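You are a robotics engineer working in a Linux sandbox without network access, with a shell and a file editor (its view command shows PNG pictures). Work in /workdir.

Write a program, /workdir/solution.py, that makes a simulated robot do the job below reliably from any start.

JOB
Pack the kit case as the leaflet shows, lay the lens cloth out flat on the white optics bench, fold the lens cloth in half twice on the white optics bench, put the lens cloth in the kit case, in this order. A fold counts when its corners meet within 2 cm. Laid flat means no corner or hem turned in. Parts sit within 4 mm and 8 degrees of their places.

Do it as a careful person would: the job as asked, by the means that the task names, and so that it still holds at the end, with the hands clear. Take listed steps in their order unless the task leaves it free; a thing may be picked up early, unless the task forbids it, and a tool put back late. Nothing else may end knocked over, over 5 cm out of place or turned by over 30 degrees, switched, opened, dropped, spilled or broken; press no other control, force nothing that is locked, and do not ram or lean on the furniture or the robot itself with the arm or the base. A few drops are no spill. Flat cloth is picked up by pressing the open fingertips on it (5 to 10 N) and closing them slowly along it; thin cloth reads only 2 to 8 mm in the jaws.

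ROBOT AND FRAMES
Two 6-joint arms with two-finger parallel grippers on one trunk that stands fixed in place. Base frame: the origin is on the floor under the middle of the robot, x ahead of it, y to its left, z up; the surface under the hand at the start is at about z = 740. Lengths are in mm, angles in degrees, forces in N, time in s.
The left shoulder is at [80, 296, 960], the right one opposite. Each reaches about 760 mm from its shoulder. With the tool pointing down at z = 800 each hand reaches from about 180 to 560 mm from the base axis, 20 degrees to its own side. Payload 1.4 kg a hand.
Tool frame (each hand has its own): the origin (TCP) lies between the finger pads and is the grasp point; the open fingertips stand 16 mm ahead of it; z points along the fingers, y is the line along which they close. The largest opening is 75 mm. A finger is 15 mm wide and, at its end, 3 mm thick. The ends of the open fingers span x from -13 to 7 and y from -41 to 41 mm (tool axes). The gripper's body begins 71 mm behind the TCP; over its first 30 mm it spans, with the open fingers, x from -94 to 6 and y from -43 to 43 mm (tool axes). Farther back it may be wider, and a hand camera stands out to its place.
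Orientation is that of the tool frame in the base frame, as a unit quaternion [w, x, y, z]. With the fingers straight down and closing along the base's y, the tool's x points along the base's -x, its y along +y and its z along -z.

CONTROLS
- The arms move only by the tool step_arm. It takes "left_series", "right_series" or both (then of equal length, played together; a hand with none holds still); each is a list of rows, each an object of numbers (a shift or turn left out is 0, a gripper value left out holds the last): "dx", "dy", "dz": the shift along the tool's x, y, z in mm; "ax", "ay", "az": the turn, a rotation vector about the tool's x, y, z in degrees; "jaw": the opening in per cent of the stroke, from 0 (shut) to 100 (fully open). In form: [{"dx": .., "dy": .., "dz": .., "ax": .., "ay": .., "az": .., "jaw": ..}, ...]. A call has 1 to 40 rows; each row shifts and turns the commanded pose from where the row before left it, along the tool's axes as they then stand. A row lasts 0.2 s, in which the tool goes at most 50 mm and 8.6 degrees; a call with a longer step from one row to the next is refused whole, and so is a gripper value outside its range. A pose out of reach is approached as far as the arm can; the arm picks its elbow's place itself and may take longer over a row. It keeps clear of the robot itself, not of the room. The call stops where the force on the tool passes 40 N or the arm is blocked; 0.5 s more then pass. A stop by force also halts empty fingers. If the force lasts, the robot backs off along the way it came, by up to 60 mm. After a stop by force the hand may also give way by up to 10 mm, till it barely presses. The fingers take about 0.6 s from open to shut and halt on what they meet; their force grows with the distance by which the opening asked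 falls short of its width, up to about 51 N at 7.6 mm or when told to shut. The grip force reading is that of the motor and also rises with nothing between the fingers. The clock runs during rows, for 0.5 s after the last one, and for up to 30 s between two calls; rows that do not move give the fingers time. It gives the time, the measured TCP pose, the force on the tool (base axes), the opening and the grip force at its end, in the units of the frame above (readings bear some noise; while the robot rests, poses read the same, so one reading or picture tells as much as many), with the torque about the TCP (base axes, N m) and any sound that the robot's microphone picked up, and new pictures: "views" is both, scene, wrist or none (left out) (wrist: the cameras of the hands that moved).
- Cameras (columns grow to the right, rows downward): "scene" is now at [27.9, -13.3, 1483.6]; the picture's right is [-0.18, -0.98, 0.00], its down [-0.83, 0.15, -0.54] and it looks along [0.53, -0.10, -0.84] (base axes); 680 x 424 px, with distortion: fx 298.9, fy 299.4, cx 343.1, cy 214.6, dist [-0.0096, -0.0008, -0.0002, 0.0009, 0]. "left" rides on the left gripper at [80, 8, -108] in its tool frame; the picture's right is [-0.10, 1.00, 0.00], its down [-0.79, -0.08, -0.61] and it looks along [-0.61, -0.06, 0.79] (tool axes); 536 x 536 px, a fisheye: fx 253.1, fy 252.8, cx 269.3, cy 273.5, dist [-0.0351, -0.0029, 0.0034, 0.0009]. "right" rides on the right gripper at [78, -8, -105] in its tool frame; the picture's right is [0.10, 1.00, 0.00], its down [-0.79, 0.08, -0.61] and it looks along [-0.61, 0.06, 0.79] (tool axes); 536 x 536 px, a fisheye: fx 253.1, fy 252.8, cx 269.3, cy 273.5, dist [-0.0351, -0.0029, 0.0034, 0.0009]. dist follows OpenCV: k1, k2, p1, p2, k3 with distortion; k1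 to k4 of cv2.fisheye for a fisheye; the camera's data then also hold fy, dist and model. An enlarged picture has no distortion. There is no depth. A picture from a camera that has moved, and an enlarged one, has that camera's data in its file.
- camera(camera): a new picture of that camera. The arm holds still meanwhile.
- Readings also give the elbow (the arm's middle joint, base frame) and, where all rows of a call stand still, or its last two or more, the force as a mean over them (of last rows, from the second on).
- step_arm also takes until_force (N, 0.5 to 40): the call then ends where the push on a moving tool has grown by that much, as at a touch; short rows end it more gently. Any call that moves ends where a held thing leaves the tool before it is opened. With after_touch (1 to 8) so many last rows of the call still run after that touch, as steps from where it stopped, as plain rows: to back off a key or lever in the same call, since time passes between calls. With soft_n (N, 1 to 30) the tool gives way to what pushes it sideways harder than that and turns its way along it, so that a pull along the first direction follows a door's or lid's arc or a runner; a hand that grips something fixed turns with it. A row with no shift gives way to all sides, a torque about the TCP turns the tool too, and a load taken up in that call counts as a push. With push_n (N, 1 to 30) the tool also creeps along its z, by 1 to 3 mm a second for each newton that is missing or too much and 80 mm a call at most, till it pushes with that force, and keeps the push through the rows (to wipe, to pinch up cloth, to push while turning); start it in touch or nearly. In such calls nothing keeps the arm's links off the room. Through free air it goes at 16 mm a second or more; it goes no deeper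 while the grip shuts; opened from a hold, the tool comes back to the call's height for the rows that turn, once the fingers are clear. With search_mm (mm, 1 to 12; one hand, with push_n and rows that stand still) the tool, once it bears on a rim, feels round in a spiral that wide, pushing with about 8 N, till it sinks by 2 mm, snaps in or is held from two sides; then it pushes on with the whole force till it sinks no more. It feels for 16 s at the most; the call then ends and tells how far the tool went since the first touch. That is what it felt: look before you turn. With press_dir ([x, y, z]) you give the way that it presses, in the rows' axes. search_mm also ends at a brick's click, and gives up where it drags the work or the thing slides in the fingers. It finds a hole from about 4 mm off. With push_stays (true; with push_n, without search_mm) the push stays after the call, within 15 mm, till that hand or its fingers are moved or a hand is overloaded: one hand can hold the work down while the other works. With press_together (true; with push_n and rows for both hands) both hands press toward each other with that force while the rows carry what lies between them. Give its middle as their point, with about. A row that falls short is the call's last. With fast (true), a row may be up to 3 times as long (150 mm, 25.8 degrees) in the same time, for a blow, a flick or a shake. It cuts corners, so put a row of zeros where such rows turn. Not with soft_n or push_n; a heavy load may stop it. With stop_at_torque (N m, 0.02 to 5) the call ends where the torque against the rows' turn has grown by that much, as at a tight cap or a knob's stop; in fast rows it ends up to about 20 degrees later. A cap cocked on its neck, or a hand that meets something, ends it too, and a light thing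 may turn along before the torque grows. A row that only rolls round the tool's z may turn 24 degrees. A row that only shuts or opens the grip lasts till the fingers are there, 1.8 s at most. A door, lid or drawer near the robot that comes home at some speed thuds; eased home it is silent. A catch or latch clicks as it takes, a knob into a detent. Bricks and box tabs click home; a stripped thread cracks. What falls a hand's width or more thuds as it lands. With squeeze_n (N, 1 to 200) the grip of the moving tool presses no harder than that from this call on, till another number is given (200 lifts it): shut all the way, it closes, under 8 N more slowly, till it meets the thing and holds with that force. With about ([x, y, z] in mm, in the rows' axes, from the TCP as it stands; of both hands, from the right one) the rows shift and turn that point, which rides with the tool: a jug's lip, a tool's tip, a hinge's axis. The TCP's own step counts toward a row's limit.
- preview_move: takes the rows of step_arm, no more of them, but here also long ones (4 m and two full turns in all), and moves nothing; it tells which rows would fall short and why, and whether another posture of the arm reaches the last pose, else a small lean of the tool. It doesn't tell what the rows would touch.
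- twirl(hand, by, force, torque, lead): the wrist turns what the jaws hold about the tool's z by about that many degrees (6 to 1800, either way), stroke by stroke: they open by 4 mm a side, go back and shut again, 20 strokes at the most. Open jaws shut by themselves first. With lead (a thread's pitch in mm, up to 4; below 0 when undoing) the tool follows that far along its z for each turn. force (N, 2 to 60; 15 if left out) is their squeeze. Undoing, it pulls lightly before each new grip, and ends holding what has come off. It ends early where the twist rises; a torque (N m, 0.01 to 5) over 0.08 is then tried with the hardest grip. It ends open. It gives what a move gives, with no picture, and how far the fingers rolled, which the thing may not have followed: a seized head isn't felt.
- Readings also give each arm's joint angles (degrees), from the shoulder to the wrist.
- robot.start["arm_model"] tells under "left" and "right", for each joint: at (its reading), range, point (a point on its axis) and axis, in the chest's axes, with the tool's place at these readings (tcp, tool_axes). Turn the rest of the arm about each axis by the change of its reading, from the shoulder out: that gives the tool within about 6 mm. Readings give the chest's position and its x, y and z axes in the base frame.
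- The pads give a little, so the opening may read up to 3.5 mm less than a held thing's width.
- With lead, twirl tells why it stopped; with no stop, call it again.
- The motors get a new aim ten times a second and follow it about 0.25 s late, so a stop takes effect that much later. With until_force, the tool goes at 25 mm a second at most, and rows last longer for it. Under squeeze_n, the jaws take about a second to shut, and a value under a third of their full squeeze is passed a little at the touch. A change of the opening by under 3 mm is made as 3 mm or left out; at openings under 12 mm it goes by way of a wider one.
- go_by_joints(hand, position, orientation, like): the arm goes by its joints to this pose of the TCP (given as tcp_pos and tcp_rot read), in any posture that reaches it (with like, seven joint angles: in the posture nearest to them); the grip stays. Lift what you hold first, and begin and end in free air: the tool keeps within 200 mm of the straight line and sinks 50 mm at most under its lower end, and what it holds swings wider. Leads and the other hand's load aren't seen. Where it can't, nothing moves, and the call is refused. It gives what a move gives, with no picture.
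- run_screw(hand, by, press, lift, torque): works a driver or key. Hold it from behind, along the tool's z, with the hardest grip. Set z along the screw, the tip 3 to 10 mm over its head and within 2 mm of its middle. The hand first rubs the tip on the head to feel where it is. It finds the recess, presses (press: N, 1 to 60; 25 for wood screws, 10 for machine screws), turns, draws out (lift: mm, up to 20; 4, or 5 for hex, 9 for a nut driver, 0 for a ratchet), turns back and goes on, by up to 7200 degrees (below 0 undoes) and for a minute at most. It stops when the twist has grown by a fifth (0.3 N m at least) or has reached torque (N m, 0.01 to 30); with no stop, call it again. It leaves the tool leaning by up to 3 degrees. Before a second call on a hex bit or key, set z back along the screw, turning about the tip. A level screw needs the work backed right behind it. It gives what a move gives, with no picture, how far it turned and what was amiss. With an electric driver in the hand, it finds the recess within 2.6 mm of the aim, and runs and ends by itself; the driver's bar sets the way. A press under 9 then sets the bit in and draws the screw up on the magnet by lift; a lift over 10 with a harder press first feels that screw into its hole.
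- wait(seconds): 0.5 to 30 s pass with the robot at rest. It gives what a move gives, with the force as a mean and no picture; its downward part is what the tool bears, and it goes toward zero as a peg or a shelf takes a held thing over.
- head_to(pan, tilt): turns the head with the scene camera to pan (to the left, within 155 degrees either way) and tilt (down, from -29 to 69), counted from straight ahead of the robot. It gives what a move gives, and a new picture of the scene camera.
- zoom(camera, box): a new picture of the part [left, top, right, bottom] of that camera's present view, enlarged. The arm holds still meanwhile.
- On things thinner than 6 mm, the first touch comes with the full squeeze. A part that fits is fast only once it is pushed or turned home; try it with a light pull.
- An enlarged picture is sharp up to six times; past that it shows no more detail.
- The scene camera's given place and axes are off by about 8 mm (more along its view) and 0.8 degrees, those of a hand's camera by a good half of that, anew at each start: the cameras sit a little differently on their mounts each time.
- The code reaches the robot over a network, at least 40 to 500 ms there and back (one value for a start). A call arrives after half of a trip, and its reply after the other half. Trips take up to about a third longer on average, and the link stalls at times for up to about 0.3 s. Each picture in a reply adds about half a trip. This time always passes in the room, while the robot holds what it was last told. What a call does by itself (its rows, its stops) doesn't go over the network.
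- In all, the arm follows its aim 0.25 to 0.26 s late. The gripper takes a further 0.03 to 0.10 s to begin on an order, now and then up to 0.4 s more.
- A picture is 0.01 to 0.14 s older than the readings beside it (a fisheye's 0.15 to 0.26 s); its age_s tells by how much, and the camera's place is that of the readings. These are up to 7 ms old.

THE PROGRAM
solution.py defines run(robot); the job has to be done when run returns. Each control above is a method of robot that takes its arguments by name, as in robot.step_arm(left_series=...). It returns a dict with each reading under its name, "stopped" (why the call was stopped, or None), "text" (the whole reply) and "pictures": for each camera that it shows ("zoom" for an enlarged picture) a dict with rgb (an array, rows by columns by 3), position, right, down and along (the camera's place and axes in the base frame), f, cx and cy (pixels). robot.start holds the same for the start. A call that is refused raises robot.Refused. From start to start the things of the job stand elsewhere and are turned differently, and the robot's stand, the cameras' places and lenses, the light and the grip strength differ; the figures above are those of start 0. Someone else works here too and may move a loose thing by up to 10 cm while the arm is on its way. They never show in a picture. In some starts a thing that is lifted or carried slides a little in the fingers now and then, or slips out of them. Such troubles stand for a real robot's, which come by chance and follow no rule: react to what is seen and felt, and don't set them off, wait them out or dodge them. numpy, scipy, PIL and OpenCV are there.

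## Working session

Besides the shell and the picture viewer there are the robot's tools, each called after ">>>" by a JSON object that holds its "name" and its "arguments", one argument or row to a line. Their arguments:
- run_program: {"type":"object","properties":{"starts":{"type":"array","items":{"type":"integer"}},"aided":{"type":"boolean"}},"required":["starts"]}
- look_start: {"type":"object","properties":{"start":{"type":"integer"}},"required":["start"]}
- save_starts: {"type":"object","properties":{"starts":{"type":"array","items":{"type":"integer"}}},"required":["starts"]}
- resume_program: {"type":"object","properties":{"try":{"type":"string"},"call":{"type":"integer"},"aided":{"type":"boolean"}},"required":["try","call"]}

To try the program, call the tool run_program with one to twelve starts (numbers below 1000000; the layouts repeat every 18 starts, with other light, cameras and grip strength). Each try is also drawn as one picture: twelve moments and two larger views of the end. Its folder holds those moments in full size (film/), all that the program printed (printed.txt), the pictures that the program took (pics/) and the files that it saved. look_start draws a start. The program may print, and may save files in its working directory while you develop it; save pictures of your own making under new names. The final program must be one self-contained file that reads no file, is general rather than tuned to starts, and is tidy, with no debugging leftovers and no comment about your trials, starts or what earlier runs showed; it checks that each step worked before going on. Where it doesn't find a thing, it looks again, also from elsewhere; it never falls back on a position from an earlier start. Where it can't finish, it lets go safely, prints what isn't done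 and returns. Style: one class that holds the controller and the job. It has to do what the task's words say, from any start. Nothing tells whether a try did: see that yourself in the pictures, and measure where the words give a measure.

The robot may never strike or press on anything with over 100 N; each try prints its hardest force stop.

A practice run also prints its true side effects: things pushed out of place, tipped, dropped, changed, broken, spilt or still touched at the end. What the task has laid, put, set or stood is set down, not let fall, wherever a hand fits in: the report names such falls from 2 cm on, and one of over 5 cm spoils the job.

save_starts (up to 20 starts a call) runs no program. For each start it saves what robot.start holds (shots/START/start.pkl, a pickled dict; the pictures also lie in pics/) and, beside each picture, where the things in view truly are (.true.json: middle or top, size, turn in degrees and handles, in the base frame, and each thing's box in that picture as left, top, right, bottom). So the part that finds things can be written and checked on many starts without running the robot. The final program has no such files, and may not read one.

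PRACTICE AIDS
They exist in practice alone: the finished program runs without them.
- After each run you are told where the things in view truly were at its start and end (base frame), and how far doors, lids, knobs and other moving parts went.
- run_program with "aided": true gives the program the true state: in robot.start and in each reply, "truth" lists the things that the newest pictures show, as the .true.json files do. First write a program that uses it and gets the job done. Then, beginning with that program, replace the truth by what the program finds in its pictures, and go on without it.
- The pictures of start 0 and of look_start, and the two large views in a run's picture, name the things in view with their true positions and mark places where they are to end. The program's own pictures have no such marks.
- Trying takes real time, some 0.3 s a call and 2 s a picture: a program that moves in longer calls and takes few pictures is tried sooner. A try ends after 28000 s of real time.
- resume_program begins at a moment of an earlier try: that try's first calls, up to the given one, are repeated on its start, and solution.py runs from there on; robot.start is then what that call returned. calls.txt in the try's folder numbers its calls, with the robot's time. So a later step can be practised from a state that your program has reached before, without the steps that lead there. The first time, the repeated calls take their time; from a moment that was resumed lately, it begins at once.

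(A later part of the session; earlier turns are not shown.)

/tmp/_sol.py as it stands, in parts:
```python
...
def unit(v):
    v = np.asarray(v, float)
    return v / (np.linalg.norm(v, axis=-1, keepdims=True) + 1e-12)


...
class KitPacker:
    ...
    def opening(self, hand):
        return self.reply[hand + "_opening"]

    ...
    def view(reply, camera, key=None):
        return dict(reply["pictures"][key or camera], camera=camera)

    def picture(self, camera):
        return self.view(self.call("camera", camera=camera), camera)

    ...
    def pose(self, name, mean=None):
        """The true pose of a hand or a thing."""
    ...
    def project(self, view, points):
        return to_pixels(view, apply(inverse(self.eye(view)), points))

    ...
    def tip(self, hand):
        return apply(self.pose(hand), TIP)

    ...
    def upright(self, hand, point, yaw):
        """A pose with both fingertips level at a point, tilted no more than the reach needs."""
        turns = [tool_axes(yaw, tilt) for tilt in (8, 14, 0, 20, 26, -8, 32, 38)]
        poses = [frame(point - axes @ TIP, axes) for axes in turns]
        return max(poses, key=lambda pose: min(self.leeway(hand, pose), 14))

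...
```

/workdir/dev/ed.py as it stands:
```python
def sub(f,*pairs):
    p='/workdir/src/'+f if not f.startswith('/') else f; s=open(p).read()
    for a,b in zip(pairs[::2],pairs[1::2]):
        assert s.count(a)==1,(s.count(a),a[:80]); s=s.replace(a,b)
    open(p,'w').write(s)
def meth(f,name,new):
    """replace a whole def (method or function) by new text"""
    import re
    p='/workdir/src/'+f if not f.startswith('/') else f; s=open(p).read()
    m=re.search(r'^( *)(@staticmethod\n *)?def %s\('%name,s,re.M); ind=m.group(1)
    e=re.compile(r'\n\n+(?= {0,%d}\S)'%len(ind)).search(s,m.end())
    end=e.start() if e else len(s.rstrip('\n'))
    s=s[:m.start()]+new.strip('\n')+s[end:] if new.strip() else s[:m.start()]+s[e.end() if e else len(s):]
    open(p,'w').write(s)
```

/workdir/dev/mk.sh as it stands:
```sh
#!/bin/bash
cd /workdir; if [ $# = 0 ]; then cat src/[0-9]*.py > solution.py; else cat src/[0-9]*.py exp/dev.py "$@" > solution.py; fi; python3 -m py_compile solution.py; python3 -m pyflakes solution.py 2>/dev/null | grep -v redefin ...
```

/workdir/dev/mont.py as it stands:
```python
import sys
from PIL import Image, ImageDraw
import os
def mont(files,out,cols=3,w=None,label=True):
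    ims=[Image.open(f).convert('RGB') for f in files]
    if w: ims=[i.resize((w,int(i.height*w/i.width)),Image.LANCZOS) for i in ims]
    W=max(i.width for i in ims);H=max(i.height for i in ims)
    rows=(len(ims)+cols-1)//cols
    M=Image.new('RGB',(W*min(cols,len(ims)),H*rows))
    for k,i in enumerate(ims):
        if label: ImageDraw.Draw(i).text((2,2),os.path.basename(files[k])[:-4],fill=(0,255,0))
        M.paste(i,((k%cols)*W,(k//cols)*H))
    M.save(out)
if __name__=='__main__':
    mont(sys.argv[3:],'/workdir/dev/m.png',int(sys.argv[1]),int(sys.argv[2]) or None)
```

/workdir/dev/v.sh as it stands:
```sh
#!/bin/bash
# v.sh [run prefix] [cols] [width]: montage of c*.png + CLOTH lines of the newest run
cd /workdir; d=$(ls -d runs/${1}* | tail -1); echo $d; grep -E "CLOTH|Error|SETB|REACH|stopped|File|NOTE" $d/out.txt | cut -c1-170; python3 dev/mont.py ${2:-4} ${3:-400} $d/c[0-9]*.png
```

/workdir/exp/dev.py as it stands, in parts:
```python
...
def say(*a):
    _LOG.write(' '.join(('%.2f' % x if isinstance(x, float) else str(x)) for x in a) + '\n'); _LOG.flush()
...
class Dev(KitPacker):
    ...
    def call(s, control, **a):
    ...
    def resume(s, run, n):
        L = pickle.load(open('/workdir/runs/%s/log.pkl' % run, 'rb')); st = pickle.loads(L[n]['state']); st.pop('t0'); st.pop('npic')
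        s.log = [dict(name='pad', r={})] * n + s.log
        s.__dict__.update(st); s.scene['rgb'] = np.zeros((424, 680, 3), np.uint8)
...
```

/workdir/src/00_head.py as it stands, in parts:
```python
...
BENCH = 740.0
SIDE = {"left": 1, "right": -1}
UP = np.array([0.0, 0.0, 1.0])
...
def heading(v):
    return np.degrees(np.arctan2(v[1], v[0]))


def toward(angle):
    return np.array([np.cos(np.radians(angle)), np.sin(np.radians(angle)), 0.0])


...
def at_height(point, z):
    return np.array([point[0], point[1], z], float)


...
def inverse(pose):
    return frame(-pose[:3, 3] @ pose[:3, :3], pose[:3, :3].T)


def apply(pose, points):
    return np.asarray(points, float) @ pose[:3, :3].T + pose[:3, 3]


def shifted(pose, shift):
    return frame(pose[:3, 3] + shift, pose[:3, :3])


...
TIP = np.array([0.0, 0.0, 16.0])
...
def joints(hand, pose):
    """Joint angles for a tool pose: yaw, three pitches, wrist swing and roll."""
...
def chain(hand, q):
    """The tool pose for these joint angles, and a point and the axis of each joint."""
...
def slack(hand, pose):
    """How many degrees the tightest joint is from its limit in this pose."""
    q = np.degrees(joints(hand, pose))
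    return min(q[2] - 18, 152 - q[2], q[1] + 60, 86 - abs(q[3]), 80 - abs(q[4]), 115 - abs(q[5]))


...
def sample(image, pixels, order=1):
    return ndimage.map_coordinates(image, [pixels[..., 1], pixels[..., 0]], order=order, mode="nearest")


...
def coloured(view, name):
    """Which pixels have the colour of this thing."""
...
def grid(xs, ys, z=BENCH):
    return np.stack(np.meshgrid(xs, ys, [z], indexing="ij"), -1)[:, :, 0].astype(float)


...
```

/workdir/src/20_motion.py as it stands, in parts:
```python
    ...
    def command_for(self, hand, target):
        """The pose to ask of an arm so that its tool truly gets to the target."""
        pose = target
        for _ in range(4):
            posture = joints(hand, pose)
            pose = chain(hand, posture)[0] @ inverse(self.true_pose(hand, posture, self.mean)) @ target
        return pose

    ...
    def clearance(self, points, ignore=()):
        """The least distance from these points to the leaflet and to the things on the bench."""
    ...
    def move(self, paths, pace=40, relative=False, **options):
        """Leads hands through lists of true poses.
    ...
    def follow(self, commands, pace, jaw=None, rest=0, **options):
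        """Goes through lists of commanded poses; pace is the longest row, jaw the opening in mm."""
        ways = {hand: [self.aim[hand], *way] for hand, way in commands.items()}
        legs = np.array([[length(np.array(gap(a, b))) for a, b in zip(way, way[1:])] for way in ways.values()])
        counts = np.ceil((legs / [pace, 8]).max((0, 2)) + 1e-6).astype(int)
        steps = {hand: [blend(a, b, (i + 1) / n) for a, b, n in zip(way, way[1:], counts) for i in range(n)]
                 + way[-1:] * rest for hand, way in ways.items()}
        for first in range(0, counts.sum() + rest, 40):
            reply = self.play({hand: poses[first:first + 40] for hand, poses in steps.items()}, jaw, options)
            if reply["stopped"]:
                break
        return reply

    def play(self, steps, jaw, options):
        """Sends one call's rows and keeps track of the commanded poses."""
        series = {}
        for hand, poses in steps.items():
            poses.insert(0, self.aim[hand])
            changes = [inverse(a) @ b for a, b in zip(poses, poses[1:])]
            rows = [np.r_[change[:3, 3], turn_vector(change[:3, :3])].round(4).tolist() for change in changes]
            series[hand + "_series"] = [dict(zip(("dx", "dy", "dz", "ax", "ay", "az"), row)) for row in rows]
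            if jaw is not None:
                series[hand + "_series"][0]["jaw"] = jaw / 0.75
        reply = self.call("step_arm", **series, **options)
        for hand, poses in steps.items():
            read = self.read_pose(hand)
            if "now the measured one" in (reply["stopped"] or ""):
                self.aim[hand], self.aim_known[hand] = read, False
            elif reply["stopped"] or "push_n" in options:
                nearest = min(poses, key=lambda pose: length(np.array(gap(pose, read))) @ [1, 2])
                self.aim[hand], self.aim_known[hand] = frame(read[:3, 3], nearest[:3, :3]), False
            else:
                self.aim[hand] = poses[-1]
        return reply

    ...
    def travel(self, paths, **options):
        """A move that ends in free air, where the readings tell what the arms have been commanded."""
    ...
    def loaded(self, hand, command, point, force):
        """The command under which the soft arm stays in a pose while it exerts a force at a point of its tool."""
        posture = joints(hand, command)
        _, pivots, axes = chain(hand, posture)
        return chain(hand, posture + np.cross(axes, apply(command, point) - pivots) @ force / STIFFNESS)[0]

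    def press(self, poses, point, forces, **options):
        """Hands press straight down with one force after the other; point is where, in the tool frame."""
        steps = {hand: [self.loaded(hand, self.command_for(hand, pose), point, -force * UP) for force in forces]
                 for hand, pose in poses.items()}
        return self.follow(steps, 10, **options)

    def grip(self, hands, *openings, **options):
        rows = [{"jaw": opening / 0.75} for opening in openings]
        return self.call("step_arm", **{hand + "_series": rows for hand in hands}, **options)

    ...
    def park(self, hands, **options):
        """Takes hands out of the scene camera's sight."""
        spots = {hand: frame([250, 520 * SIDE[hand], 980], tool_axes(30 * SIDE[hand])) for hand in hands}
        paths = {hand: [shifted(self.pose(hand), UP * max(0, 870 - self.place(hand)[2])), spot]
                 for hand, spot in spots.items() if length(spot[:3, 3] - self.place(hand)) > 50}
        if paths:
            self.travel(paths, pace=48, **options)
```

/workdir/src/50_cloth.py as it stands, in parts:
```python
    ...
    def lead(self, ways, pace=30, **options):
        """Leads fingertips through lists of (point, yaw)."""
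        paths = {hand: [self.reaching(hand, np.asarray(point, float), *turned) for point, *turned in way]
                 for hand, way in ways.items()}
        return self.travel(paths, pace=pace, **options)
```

View /workdir/dev/m.png

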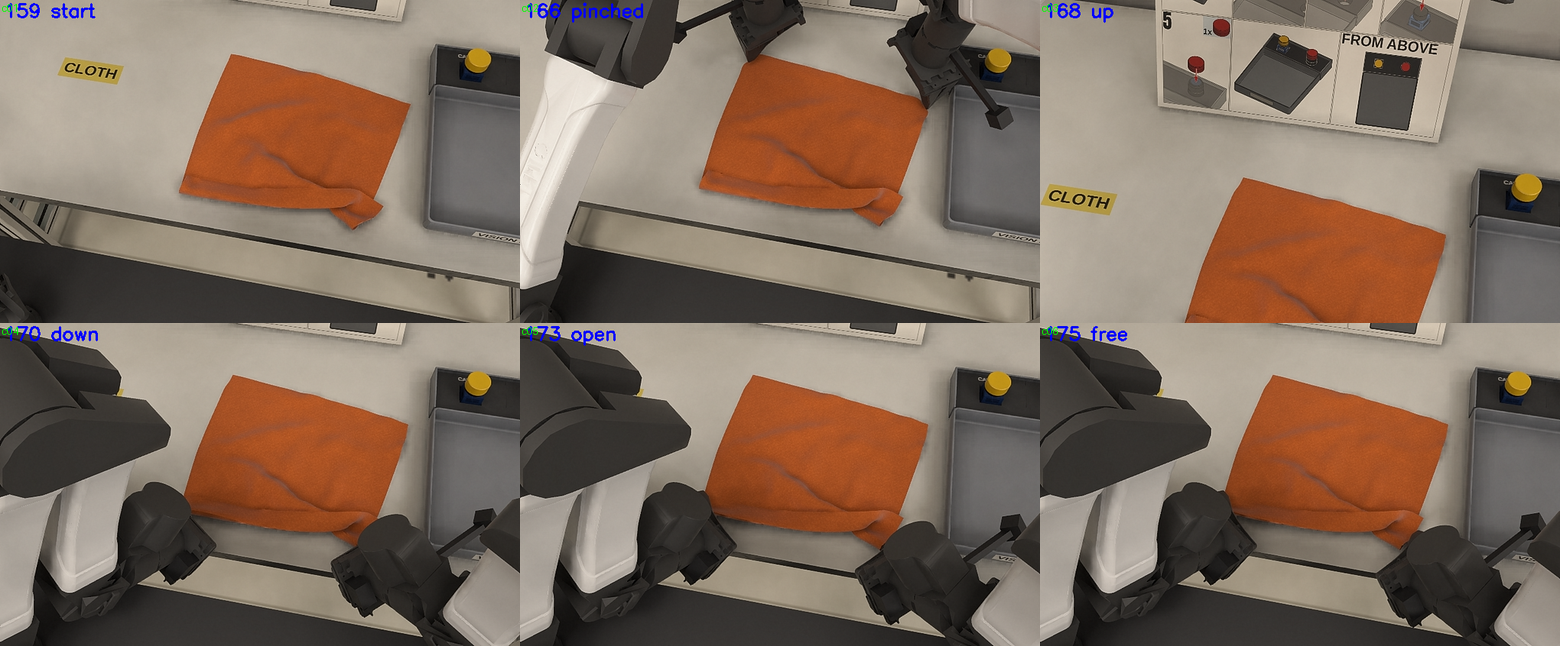

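```bash
cd /workdir; nproc; which gcc g++ cc; python3 -c "import mujoco" 2>&1 | tail -1; python3 dev/mont.py 4 420 runs/011_start4/c[0-9]*.png runs/012_start4/c[0-9]*.png runs/013_start4/c[0-9]*.png; cat exp/e7.py exp/e8.py exp/e9.py
```

```text
2
def main(k):
    k.resume('010_start4',102); k.park(SIDE); k.face([450,80,740]); L,R='left','right'
    c=k.cl('start',[480,280,740],150); mid=c.mean(0); p=at_height(c[2]+unit(mid-c[2])*20,740)
    k.pinch({L:k.upright(L,p,heading(c[2]-mid))},40); k.cl('pinched',p,80)
    k.lead({L:[([480,200,950],-30),([400,50,1160],-30),([400,-90,1160],-30)]},rest=3); k.cl('hang',[400,-90,950],200)
    k.lead({L:[([400,30,1030],-30),([400,200,860],-30),([400,360,750],-30)]}); c=k.cl('laid',[400,150,740],200)
    j=min((1,3),key=lambda j:c[j][2]); mid=(c[0]+c[2])/2; out=unit((c[j]-mid)*[1,1,0]); p=at_height(c[j]-out*18,740)
    k.pinch({R:k.upright(R,p,wrap(heading(out)-45,180)+45)},40); k.cl('pinched',p,120)
    y=heading(k.pose(R)[:3,1])-90
    k.lead({L:[([400,250,900],-30),([450,150,1060],-30)],R:[([400,30,900],y),([450,-80,1060],30)]},rest=2); k.cl('up',[450,30,900],200)
    for w in (245,260,275):
        k.lead({R:[([450,150-w,1060],30)]},pace=8,rest=1); k.cl('w%d'%w,[450,30,900],200)
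    k.lead({L:[([590,160,1045],-30),([540,160,1000],-30),([290,160,760],-30),([280,160,744],-30)],R:[([590,-90,1045],30),([540,-90,1000],30),([290,-90,760],30),([280,-90,744],30)]},pace=25); k.cl('down')
    k.grip(SIDE,20,40); k.rise(SIDE,830,pace=15); k.park(SIDE); k.cl('free')
def main(k):
    k.resume('011_start4',116); L,R='left','right'
    k.grip([L],20,40); k.rise([L],830,pace=15)
    c=k.cl('start',[380,150,740],150); out=unit([-1,-1.1,0]); p=at_height(c[0]-out*14,740); say('NOTE',k.leeway(L,k.upright(L,p,-42)))
    P={L:k.upright(L,p,-42)}
    k.travel({L:[shifted(P[L],75*UP),shifted(P[L],30*UP)]},jaw=30); k.move({L:[P[L]]},pace=10); k.press(P,TIP,[7])
    def w(tag):
        v=k.view(k.call('zoom',camera='left',box=[200,200,330,330]),'left','zoom'); k.npic+=1; cv2.imwrite('c%02d.png'%k.npic,cv2.resize(v['rgb'][...,::-1],(680,680))[128:552])
    w('');
    k.grip([L],25,20,15,squeeze_n=200); w('')
    k.grip([L],10,5,0,0); w('')
    k.press(P,TIP,[0]); k.rise([L],800,pace=15); w('')
    k.lead({L:[([420,100,950],-30),([430,0,1150],-30),([430,-90,1150],-30)]},rest=3); k.cl('hang',[430,-90,950],200)
    k.lead({L:[([430,30,1030],-30),([430,200,860],-30),([430,360,750],-30)]}); c=k.cl('laid',[430,150,740],200)
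    k.lead({L:[([430,250,950],0),([430,0,1150],50),([430,-90,1150],50)]},rest=3); k.cl('hang',[430,-90,950],200)
    k.lead({L:[([430,30,1030],60),([430,200,860],70),([430,360,750],80)]}); c=k.cl('laid',[430,150,740],200)
def main(k):
    k.resume('012_start4',134); L,R='left','right'
    c=k.cl('start',[430,150,740],200); o=-55; p=at_height(c[1]-toward(o)*10,740)
    k.pinch({R:k.upright(R,p,o+90)},30); k.cl('pinched',p,120)
    def both(*way,y=50,**kw): k.lead({h:[([x,y+SIDE[h]*w/2,z],SIDE[h]*yaw) for x,z,w,yaw in way] for h in SIDE},**kw)
    both((450,900,220,-20),y=150); both((450,1070,220,20),rest=2); k.cl('up',[450,50,900],200)
    for w in (260,280,295):
        both((450,1070,w,45),pace=8,rest=1); k.cl('w%d'%w,[450,50,900],200); say('NOTE',length(k.tip(L)-k.tip(R)),k.reply['left_contact_force'])
    both((620,1060,280,45),(580,1010,280,45),(335,765,280,45),(320,744,275,45),pace=25); k.cl('down')
    k.grip(SIDE,12,20); k.rise(SIDE,830,pace=15); k.cl('open'); k.park(SIDE); k.cl('free')which: no gcc in (/usr/local/sbin:/usr/local/bin:/usr/sbin:/usr/bin:/sbin:/bin)
which: no g++ in (/usr/local/sbin:/usr/local/bin:/usr/sbin:/usr/bin:/sbin:/bin)
which: no cc in (/usr/local/sbin:/usr/local/bin:/usr/sbin:/usr/bin:/sbin:/bin)
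```

View /workdir/dev/m.png

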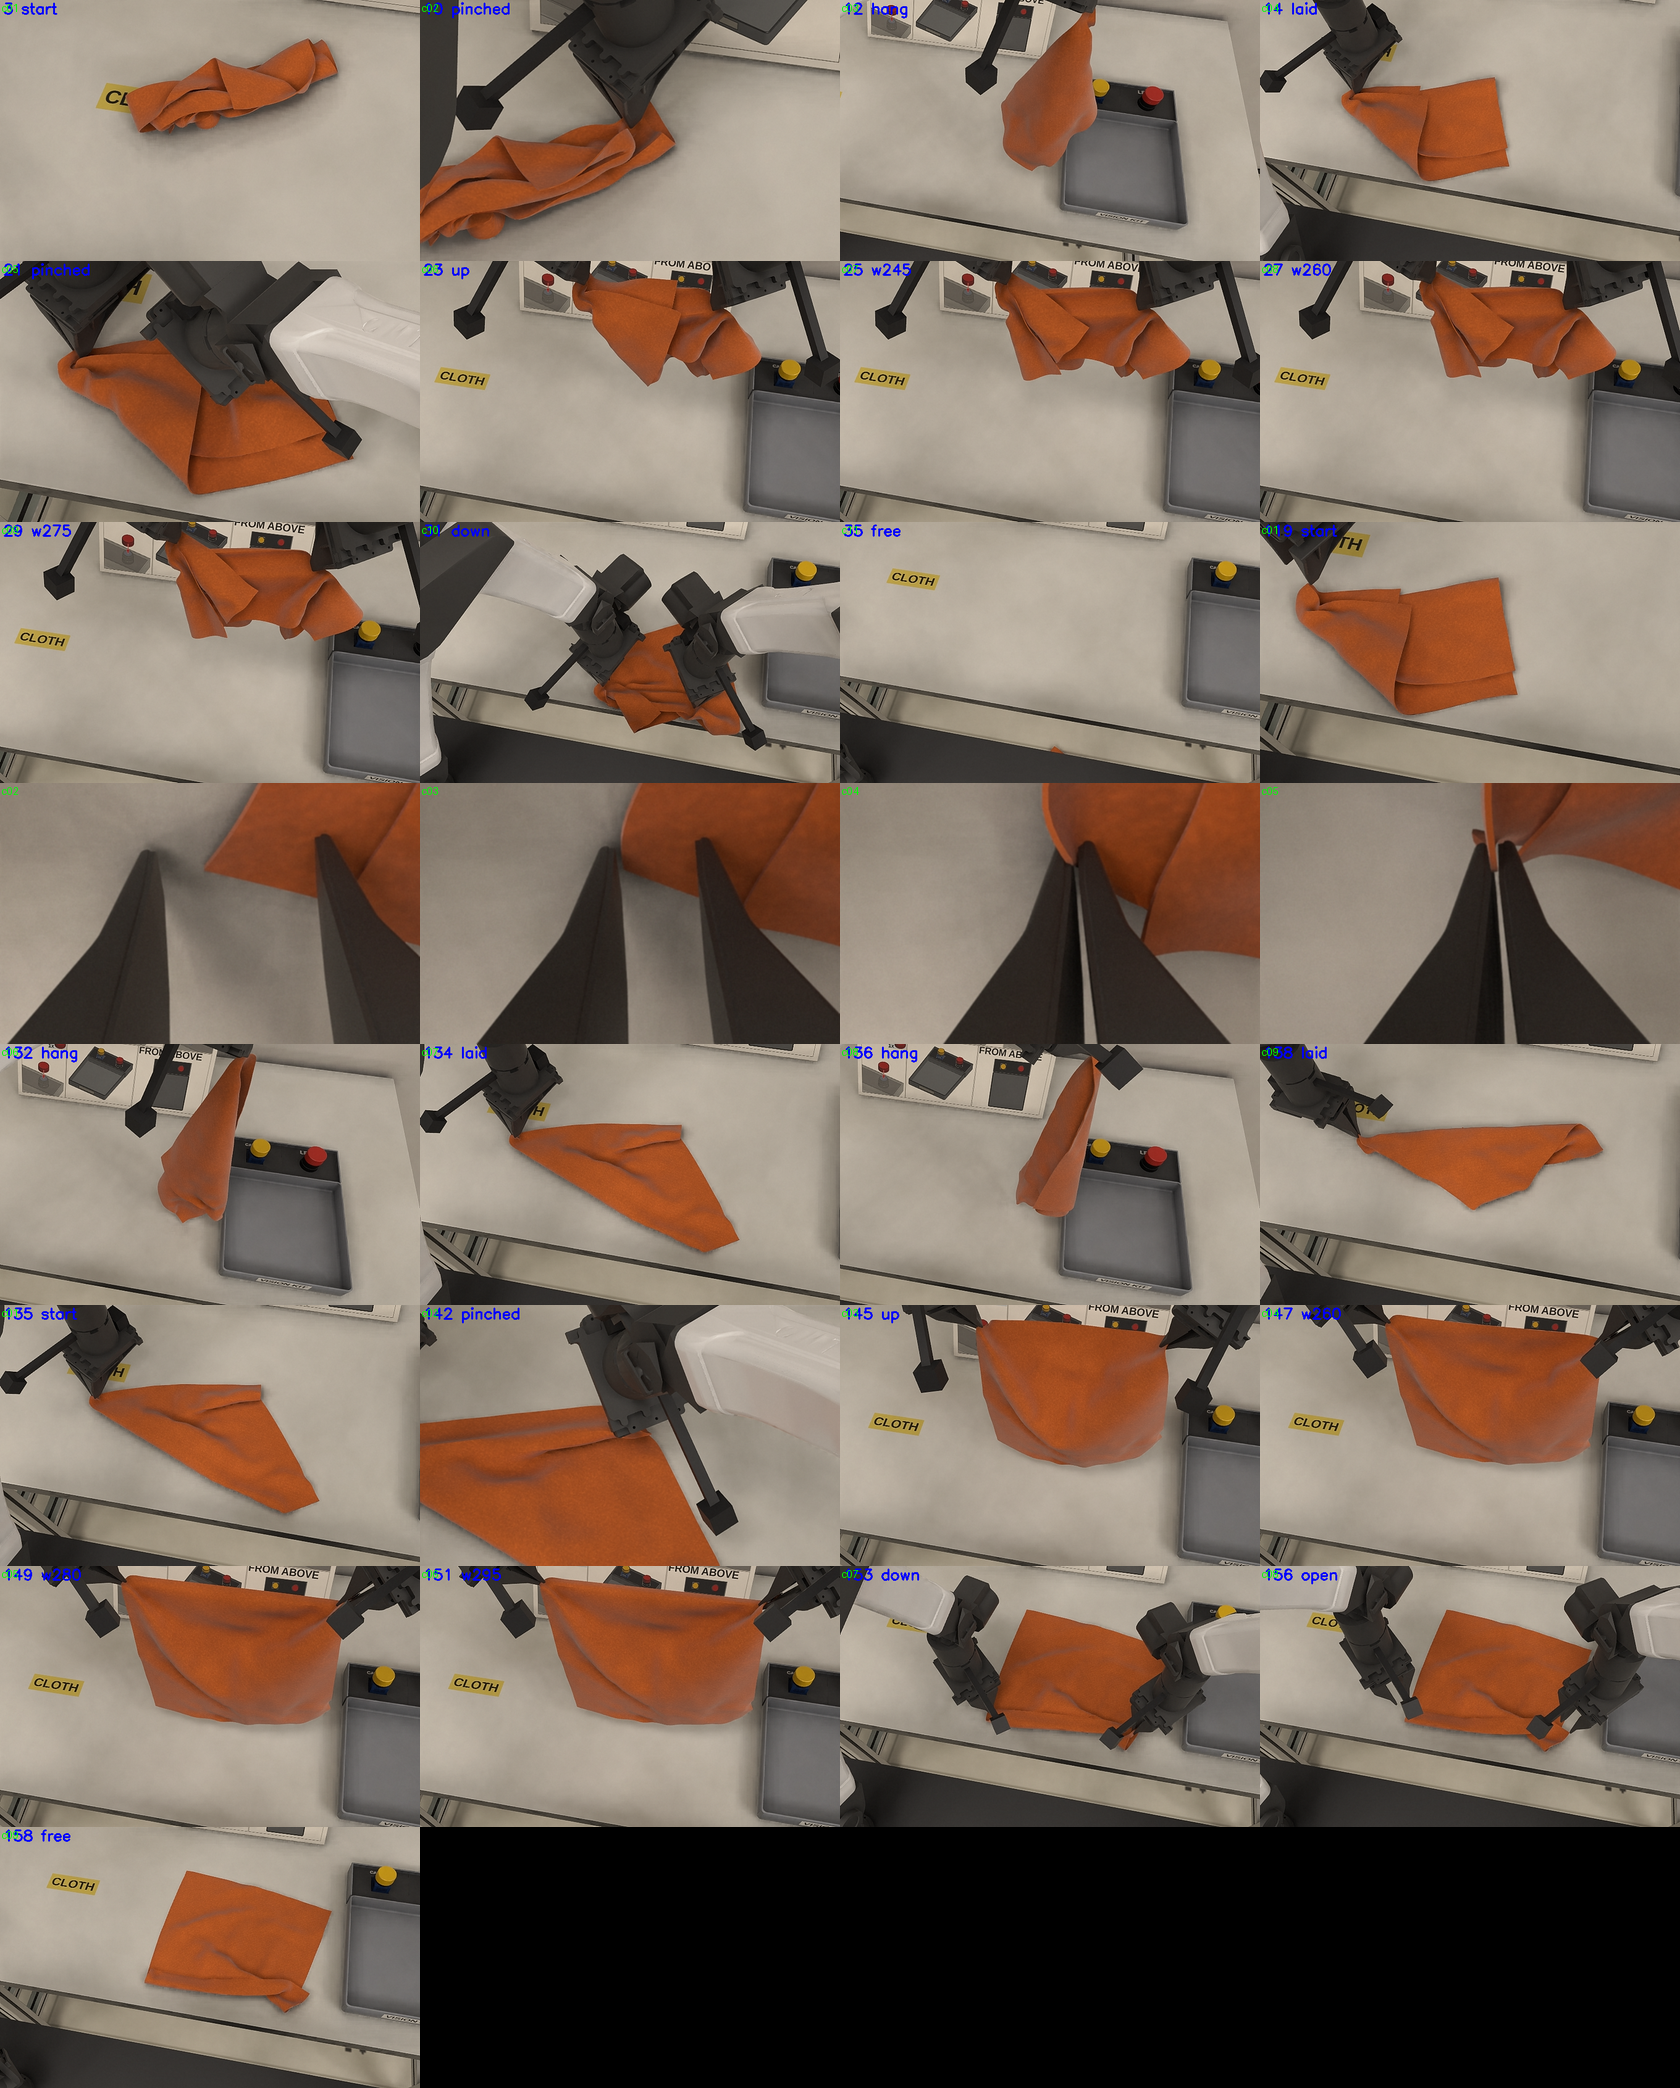

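```bash
cd /workdir; cat > /tmp/e.py <<'E'
exec(open('dev/ed.py').read())
sub('00_head.py','''    """How many degrees the tightest joint is from its limit in this pose."""
    q = np.degrees(joints(hand, pose))
    return min(q[2] - 18, 152 - q[2], q[1] + 60, 86 - abs(q[3]), 80 - abs(q[4]), 115 - abs(q[5]))''',
'''    """How many degrees the tightest joint is from its limit in this pose, or the wrist from the trunk."""
    q = np.degrees(joints(hand, pose))
    wrist = chain(hand, np.radians(q))[1][3]
    off_trunk = max(wrist[0] - 150, abs(wrist[1]) - 400) / 3
    return min(q[2] - 18, 152 - q[2], q[1] + 60, 86 - abs(q[3]), 80 - abs(q[4]), 115 - abs(q[5]), off_trunk)''')
sub('20_motion.py','''        reply = self.call("step_arm", **series, **options)
''','''        reply = self.call("step_arm", **series, **options)
        if any("out of reach" in key for key in reply):
            reply["stopped"] = reply["stopped"] or "out of reach"
''')
E
python3 /tmp/e.py
cat >> exp/dev.py <<'E'
def _w(s, hand, tag='', half=65):
    c = s.project(s.view(s.robot.start, hand) if 0 else s.picture(hand), s.tip(hand)).astype(int).tolist() if 0 else [265 if hand == 'left' else 273, 265]
    v = s.view(s.call('zoom', camera=hand, box=[c[0] - half, c[1] - half, c[0] + half, c[1] + half]), hand, 'zoom'); s.npic += 1
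    im = cv2.resize(v['rgb'][..., ::-1], (680, 680))[128:552].copy(); cv2.putText(im, '%d %s' % (len(s.log) - 1, tag), (5, 42), 0, 1.2, (255, 0, 0), 2); cv2.imwrite('c%02d.png' % s.npic, im)
Dev.w = _w
E
cat > exp/e11.py <<'E'
def find_tip(self, view, guess, out):
    points = (grid(np.arange(-35, 36, .7), np.arange(-35, 36, .7), 0) + at_height(guess, BENCH + 1)).reshape(-1, 3)
    points = points[sample(coloured(view, "cloth"), self.project(view, points), 0)]
    return points[np.argmax(points @ out)]
def main(k):
    k.resume('013_start4',158); L,R='left','right'
    c=k.cl('start'); k.npic-=1; idx={L:3,R:2}; a=heading(c[3]-c[2])-90
    tips={h:c[idx[h]] for h in SIDE}; out={h:toward(a+45*SIDE[h]) for h in SIDE}
    for span,force,par in ((30,7,{L:(11,-45),R:(16,45)}),(50,7,{L:(10,-45),R:(20,45)}),(30,7,{L:(20,45),R:(28,-45)}),(36,7,{L:(24,0),R:(24,90)})):
        P=lambda:{h:k.upright(h,at_height(tips[h]-par[h][0]*out[h],740),a+par[h][1]) for h in SIDE}
        r=k.travel({h:[shifted(p,60*UP),shifted(p,22*UP)] for h,p in P().items()},jaw=span,rest=1,views='wrist')
        for h in SIDE:
            v=k.view(r,h); t=find_tip(k,v,tips[h],out[h]); say('NOTE tip',h,t,t-tips[h]); tips[h]=t
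        p=P(); k.move({h:[p[h]] for h in SIDE},pace=10,relative=True); k.press(p,TIP,[force])
        for h in SIDE: k.w(h,'%s %s %s'%(h[0],span,par[h]))
        k.grip(SIDE,*np.arange(span-5,4,-5),0,0,squeeze_n=200); k.press(p,TIP,[0])
        for h in SIDE: k.w(h,'op %.1f'%k.opening(h))
        k.travel({h:[shifted(p[h],40*UP-15*out[h])] for h in SIDE},pace=12)
        c=k.cl('lift',[520,15,760],110)
        for h in SIDE: say('NOTE corner in tool',h,apply(inverse(k.pose(h)),c[idx[h]])-TIP,k.opening(h))
        k.move({h:[shifted(p[h],3*UP-8*out[h])] for h in SIDE},pace=12)
        k.grip(SIDE,14,14)
        k.travel({h:[shifted(p[h],4*UP+25*out[h]),shifted(p[h],60*UP+25*out[h])] for h in SIDE},pace=12)
        c=k.cl('rel',[520,15,760],110); tips={h:c[idx[h]] for h in SIDE}
E
dev/mk.sh exp/e11.py
```

```text
(no output)
```

>>> {"name": "resume_program", "arguments": {
  "try": "013_start4",
  "call": 158,
  "aided": true
}}

```text
start 4: the program ran to its end; ended at 404 s after 61 calls; force stops 0; side effects: none; picture: runs/015_start4/film.png
truly, at the start (base frame, mm): vision camera middle [477.0, -101.0, 765.0], turned 147.0 degrees; camera lens middle [536.0, 35.0, 765.0], turned -97.0 degrees; dust cap middle [482.0, 60.0, 748.0], turned -76.0 degrees; lens cap middle [574.0, -24.0, 748.0], turned 88.0 degrees; lens cloth middle [486.0, 295.0, 760.0], its own corners [[434.0, 344.0, 741.0], [494.0, 303.0, 741.0], [594.0, 205.0, 741.0], [458.0, 271.0, 774.0]], 19% lying open; white optics bench top [555.0, 70.0, 740.0], turned -90.0 degrees; kit case top [410.0, -255.0, 744.0], turned -90.0 degrees; kit case middle [448.0, -255.0, 757.0], turned -90.0 degrees
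truly, at the end (base frame, mm): vision camera middle [559.0, -207.0, 769.0], turned 89.0 degrees; camera lens middle [557.0, -313.0, 769.0], turned -128.0 degrees; dust cap middle [559.0, -207.0, 798.0], turned -106.0 degrees; lens cloth middle [418.0, 40.0, 742.0], its own corners [[296.0, 203.0, 743.0], [255.0, -87.0, 741.0], [541.0, -121.0, 744.0], [576.0, 164.0, 741.0]], 97% lying open; white optics bench top [555.0, 70.0, 740.0], turned -90.0 degrees; kit case top [412.0, -258.0, 744.0], turned -91.0 degrees; kit case middle [450.0, -258.0, 757.0], turned -91.0 degrees; leaflet middle [749.0, 117.0, 873.0], turned -90.0 degrees
```

```bash
cd /workdir; dev/v.sh 015 6 320
```

```text
runs/015_start4
CLOTH 159 start [[327, 179, 747], [328, -102, 753], [506, -131, 743], [551, 163, 741]] 0.77 764.00 sides [281. 181. 297. 225.] 
NOTE tip left [556.3 160.5 741. ] [ 4.9 -2.1  0. ]
NOTE tip right [ 509.2 -130.7  741. ] [ 2.8  0.7 -2. ]
CLOTH 170 lift [[337, 179, 745], [348, -99, 754], [510, -125, 748], [554, 161, 741]] 0.78 775.00 sides [278. 164. 289. 218.] 
NOTE corner in tool left [ 5.  25.6 34.1] 0.00
NOTE corner in tool right [ -2.5 -25.7  27.8] 0.00
CLOTH 174 rel [[337, 179, 745], [348, -99, 754], [511, -127, 747], [554, 161, 741]] 0.78 775.00 sides [278. 166. 291. 218.] 
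NOTE tip left [558.6 159.2 741. ] [ 4.2 -1.4  0. ]
NOTE tip right [ 517. -126.  741.] [ 5.6  1.4 -6. ]
CLOTH 185 lift [[351, 180, 743], [249, -58, 740], [494, -96, 793], [535, 141, 774]] 0.78 793.00 sides [259. 254. 241. 191.] 
NOTE corner in tool left [-0.4 -3.7  0.7] 2.90
NOTE corner in tool right [ -1.7   1.9 -18.7] 1.90
CLOTH 189 rel [[354, 179, 743], [247, -68, 738], [533, -127, 743], [567, 158, 741]] 0.86 765.00 sides [269. 292. 287. 214.] 
NOTE tip left [554.8 180.  741. ] [-12.6  22.4   0. ]
NOTE tip right [ 529.2 -162.4  741. ] [ -4.2 -35.   -2. ]
CLOTH 200 lift [[363, 174, 743], [253, -86, 740], [524, -134, 760], [579, 144, 741]] 0.87 783.00 sides [282. 276. 284. 218.] 
NOTE corner in tool left [-29.  -44.   38.4] 0.00
NOTE corner in tool right [-15.3  15.   17.4] 0.80
CLOTH 204 rel [[361, 176, 743], [253, -86, 741], [534, -131, 747], [577, 148, 741]] 0.89 767.00 sides [283. 285. 282. 218.] 
NOTE tip left [580.9 143.4 741. ] [ 3.5 -4.2  0. ]
NOTE tip right [ 540.  -132.1  741. ] [ 5.6 -0.7 -6. ]
CLOTH 215 lift [[304, 194, 743], [262, -96, 741], [521, -118, 779], [562, 139, 782]] 0.89 789.00 sides [293. 263. 260. 267.] 
NOTE corner in tool left [-10.9  19.2  -4.5] 1.90
NOTE corner in tool right [15.1 -4.8 -3.9] 1.30
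CLOTH 219 rel [[303, 194, 743], [262, -96, 741], [548, -130, 744], [583, 155, 741]] 0.97 751.00 sides [293. 288. 287. 283.] 
```

View /workdir/dev/m.png

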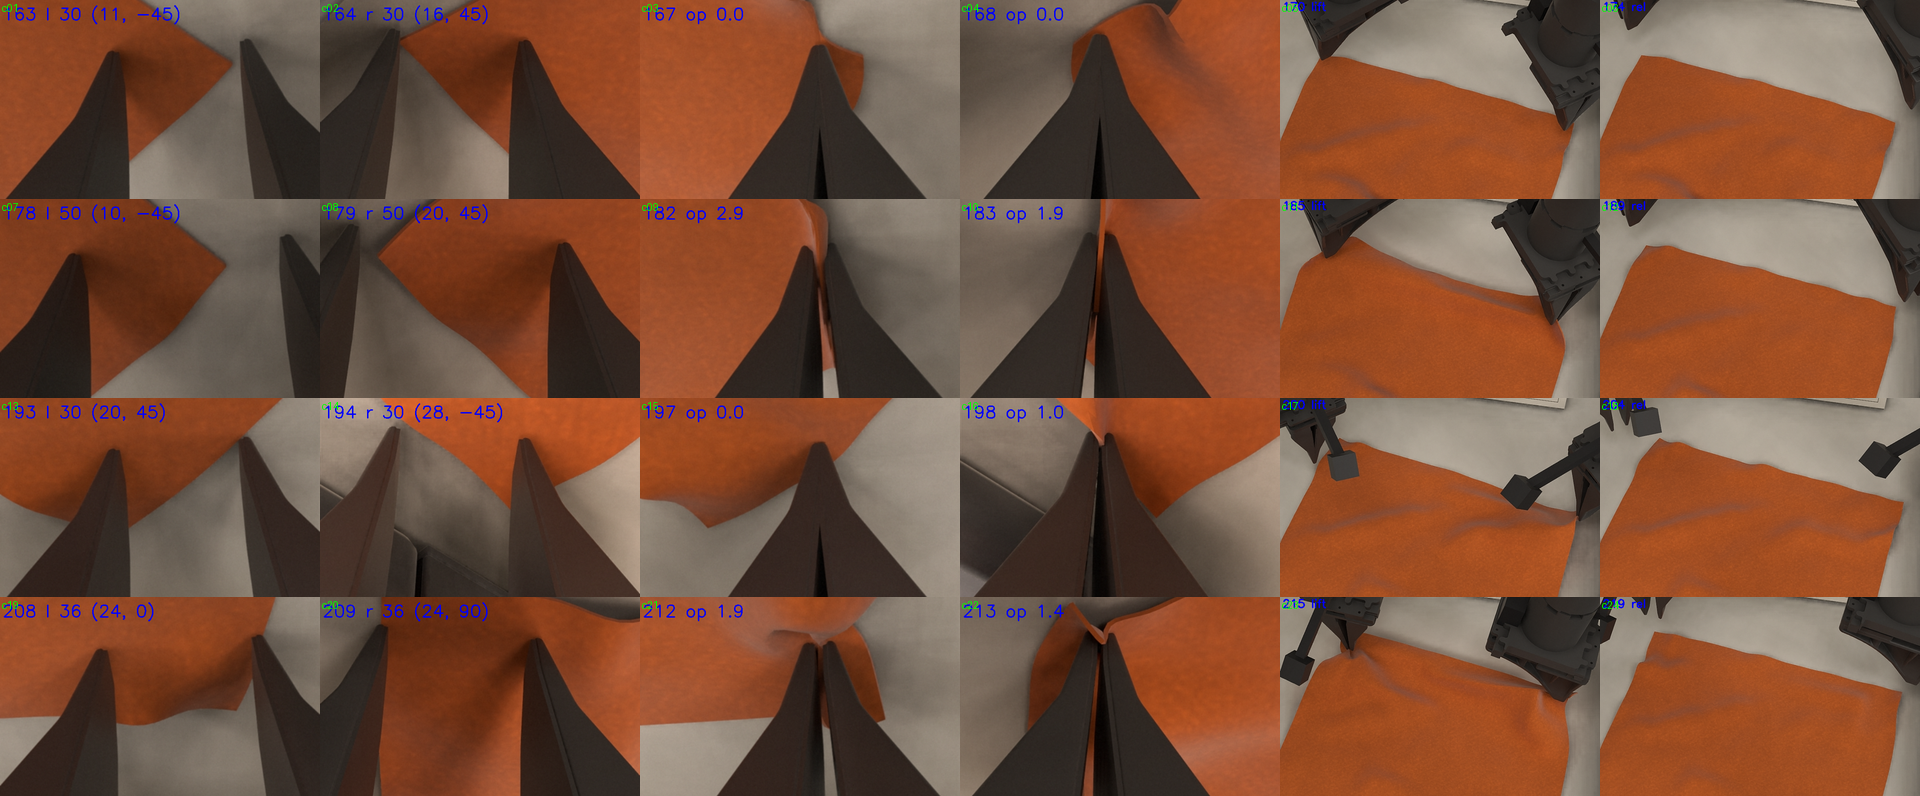

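```bash
cd /workdir
cat > /tmp/e.py <<'E'
exec(open('dev/ed.py').read())
sub('20_motion.py','''            if jaw is not None:
                series[hand + "_series"][0]["jaw"] = jaw / 0.75
''','''            for row, opening in zip(series[hand + "_series"], openings):
                row["jaw"] = float(opening / 0.75)
''','def play(self, steps, jaw, options):','def play(self, steps, openings, **options):',
'''            reply = self.play({hand: poses[first:first + 40] for hand, poses in steps.items()}, jaw, options)
''','''            batch = {hand: poses[first:first + 40] for hand, poses in steps.items()}
            reply = self.play(batch, [] if jaw is None else [jaw], **options)
''')
meth('50_cloth.py','pinch','''
    def pinch(self, poses, slides, span=50, force=7):
        """Presses the open fingertips on the cloth and closes them slowly, while the hands slide along."""
        self.move({hand: [pose] for hand, pose in poses.items()}, pace=10, relative=True)
        self.press(poses, TIP, [force])
        shares = np.r_[np.linspace(0, 1, int(span / 4))[1:], 1, 1, 1]
        forces = [force] * (len(shares) - 1) + [0]
        self.play({hand: [self.loaded(hand, self.command_for(hand, shifted(pose, share * slides[hand])), TIP, -load * UP)
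                          for share, load in zip(shares, forces)] for hand, pose in poses.items()},
                  span * (1 - shares), squeeze_n=200)
''')
E
python3 /tmp/e.py
cat > exp/e12.py <<'E'
def main(k):
    k.resume('015_start4',219); L,R='left','right'
    c=k.cl('start',[420,30,740],190); idx={L:3,R:2}; a=heading(c[3]-c[2])-90
    out={h:toward(a+45*SIDE[h]) for h in SIDE}; tips={h:c[idx[h]]+[4,0,0] for h in SIDE}
    p={h:k.upright(h,at_height(tips[h]-13*out[h],740),a-45*SIDE[h]) for h in SIDE}
    k.travel({h:[shifted(p[h],60*UP),shifted(p[h],22*UP)] for h in SIDE},jaw=50)
    k.pinch(p,{h:-22*out[h] for h in SIDE})
    for h in SIDE: k.w(h,'op %.1f'%k.opening(h))
    c=k.cl('pinched',[420,30,740],190)
    b=heading(c[0]-c[1])-90; back={h:toward(b+135*SIDE[h]) for h in SIDE}; goal={L:at_height(c[0]-30*back[L],748),R:at_height(c[1]-30*back[R],748)}
    st={h:k.tip(h) for h in SIDE}
    k.lead({h:[((st[h]+goal[h])/2+115*UP,a-90*SIDE[h])] for h in SIDE},pace=20); c=k.cl('mid',[420,30,740],190)
    for h in SIDE: say('NOTE corner in tool',h,apply(inverse(k.pose(h)),c[idx[h]])-TIP,k.opening(h))
    k.lead({h:[(goal[h],b-120*SIDE[h])] for h in SIDE},pace=20); c=k.cl('down',[420,30,740],190)
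    for h in SIDE: k.w(h,'down',130)
    k.grip(SIDE,14,14)
    for h in SIDE: k.w(h,'open',130)
    k.travel({h:[shifted(k.pose(h),35*back[h]),shifted(k.pose(h),60*UP+35*back[h])] for h in SIDE},pace=12)
    k.park(SIDE); c=k.cl('fold1',[360,30,740],150)
    # second fold, left hand, middle of the left side
    along=unit((c[0]+c[3]-c[1]-c[2])*[1,1,0]); a=heading(along)-90; m=(c[0]+c[3])/2+72*toward(a); g=(c[1]+c[2])/2+72*toward(a)
    p={L:k.upright(L,at_height(m-8*along,740),a)}
    k.travel({L:[shifted(p[L],60*UP),shifted(p[L],22*UP)]},jaw=50); k.w(L,'hover',100)
    k.pinch(p,{L:-22*along}); k.w(L,'op %.1f'%k.opening(L),100)
    goal=at_height(g+25*along,752)
    k.lead({L:[((k.tip(L)+goal)/2+115*UP,a)]},pace=20); k.cl('mid',[360,30,740],150)
    k.lead({L:[(goal,a)]},pace=20); k.w(L,'down',130)
    k.grip([L],16,16); k.w(L,'open',130)
    k.travel({L:[shifted(k.pose(L),-35*along),shifted(k.pose(L),60*UP-35*along)]},pace=12)
    k.park(SIDE); c=k.cl('fold2',[360,30,740],150)
E
dev/mk.sh exp/e12.py
```

```text
(no output)
```

>>> {"name": "resume_program", "arguments": {
  "try": "015_start4",
  "call": 219,
  "aided": true
}}

```text
start 4: the program ran to its end; ended at 459 s after 35 calls; force stops 0; side effects: none; picture: runs/016_start4/film.png
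truly, at the start (base frame, mm): vision camera middle [477.0, -101.0, 765.0], turned 147.0 degrees; camera lens middle [536.0, 35.0, 765.0], turned -97.0 degrees; dust cap middle [482.0, 60.0, 748.0], turned -76.0 degrees; lens cap middle [574.0, -24.0, 748.0], turned 88.0 degrees; lens cloth middle [486.0, 295.0, 760.0], its own corners [[434.0, 344.0, 741.0], [494.0, 303.0, 741.0], [594.0, 205.0, 741.0], [458.0, 271.0, 774.0]], 19% lying open; white optics bench top [555.0, 70.0, 740.0], turned -90.0 degrees; kit case top [410.0, -255.0, 744.0], turned -90.0 degrees; kit case middle [448.0, -255.0, 757.0], turned -90.0 degrees
truly, at the end (base frame, mm): vision camera middle [559.0, -207.0, 769.0], turned 89.0 degrees; camera lens middle [557.0, -313.0, 769.0], turned -128.0 degrees; dust cap middle [559.0, -207.0, 798.0], turned -106.0 degrees; lens cap middle [558.0, -313.0, 797.0], turned 53.0 degrees; lens cloth middle [315.0, -32.0, 746.0], its own corners [[253.0, -41.0, 751.0], [250.0, -89.0, 741.0], [250.0, -88.0, 749.0], [266.0, -78.0, 776.0]], 24% lying open; white optics bench top [555.0, 70.0, 740.0], turned -90.0 degrees; kit case top [412.0, -258.0, 744.0], turned -91.0 degrees; kit case middle [450.0, -258.0, 757.0], turned -91.0 degrees
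```

```bash
cd /workdir; dev/v.sh 016 5 380
```

```text
runs/016_start4
CLOTH 220 start [[303, 194, 743], [262, -96, 741], [548, -130, 744], [583, 155, 741]] 0.97 751.00 sides [293. 288. 287. 283.] 
CLOTH 227 pinched [[305, 187, 743], [269, -101, 741], [537, -96, 754], [573, 138, 741]] 0.95 763.00 sides [290. 268. 237. 272.] 
CLOTH 229 mid [[299, 187, 743], [267, -101, 741], [412, -78, 867], [439, 140, 846]] 0.54 876.00 sides [290. 193. 221. 180.] 
NOTE corner in tool left [-9.3 -3.5  9.8] 2.20
NOTE corner in tool right [-14.7   4.6  -9.3] 2.40
CLOTH 231 down [[291, 189, 741], [258, -102, 741], [284, -71, 759], [319, 148, 743]] 0.50 768.00 sides [293.  44. 222.  50.] 
CLOTH 239 fold1 [[280, 199, 743], [254, -93, 741], [254, -91, 752], [297, 174, 760]] 0.51 760.00 sides [293.  11. 269.  35.] 
CLOTH 247 mid [[279, 85, 847], [256, -82, 741], [257, -79, 752], [284, 65, 886]] 0.27 886.00 sides [199.  11. 199.  44.] 
CLOTH 254 fold2 [[260, -50, 751], [257, -98, 741], [257, -97, 749], [273, -87, 776]] 0.24 776.00 sides [49.  8. 33. 47.] 
```

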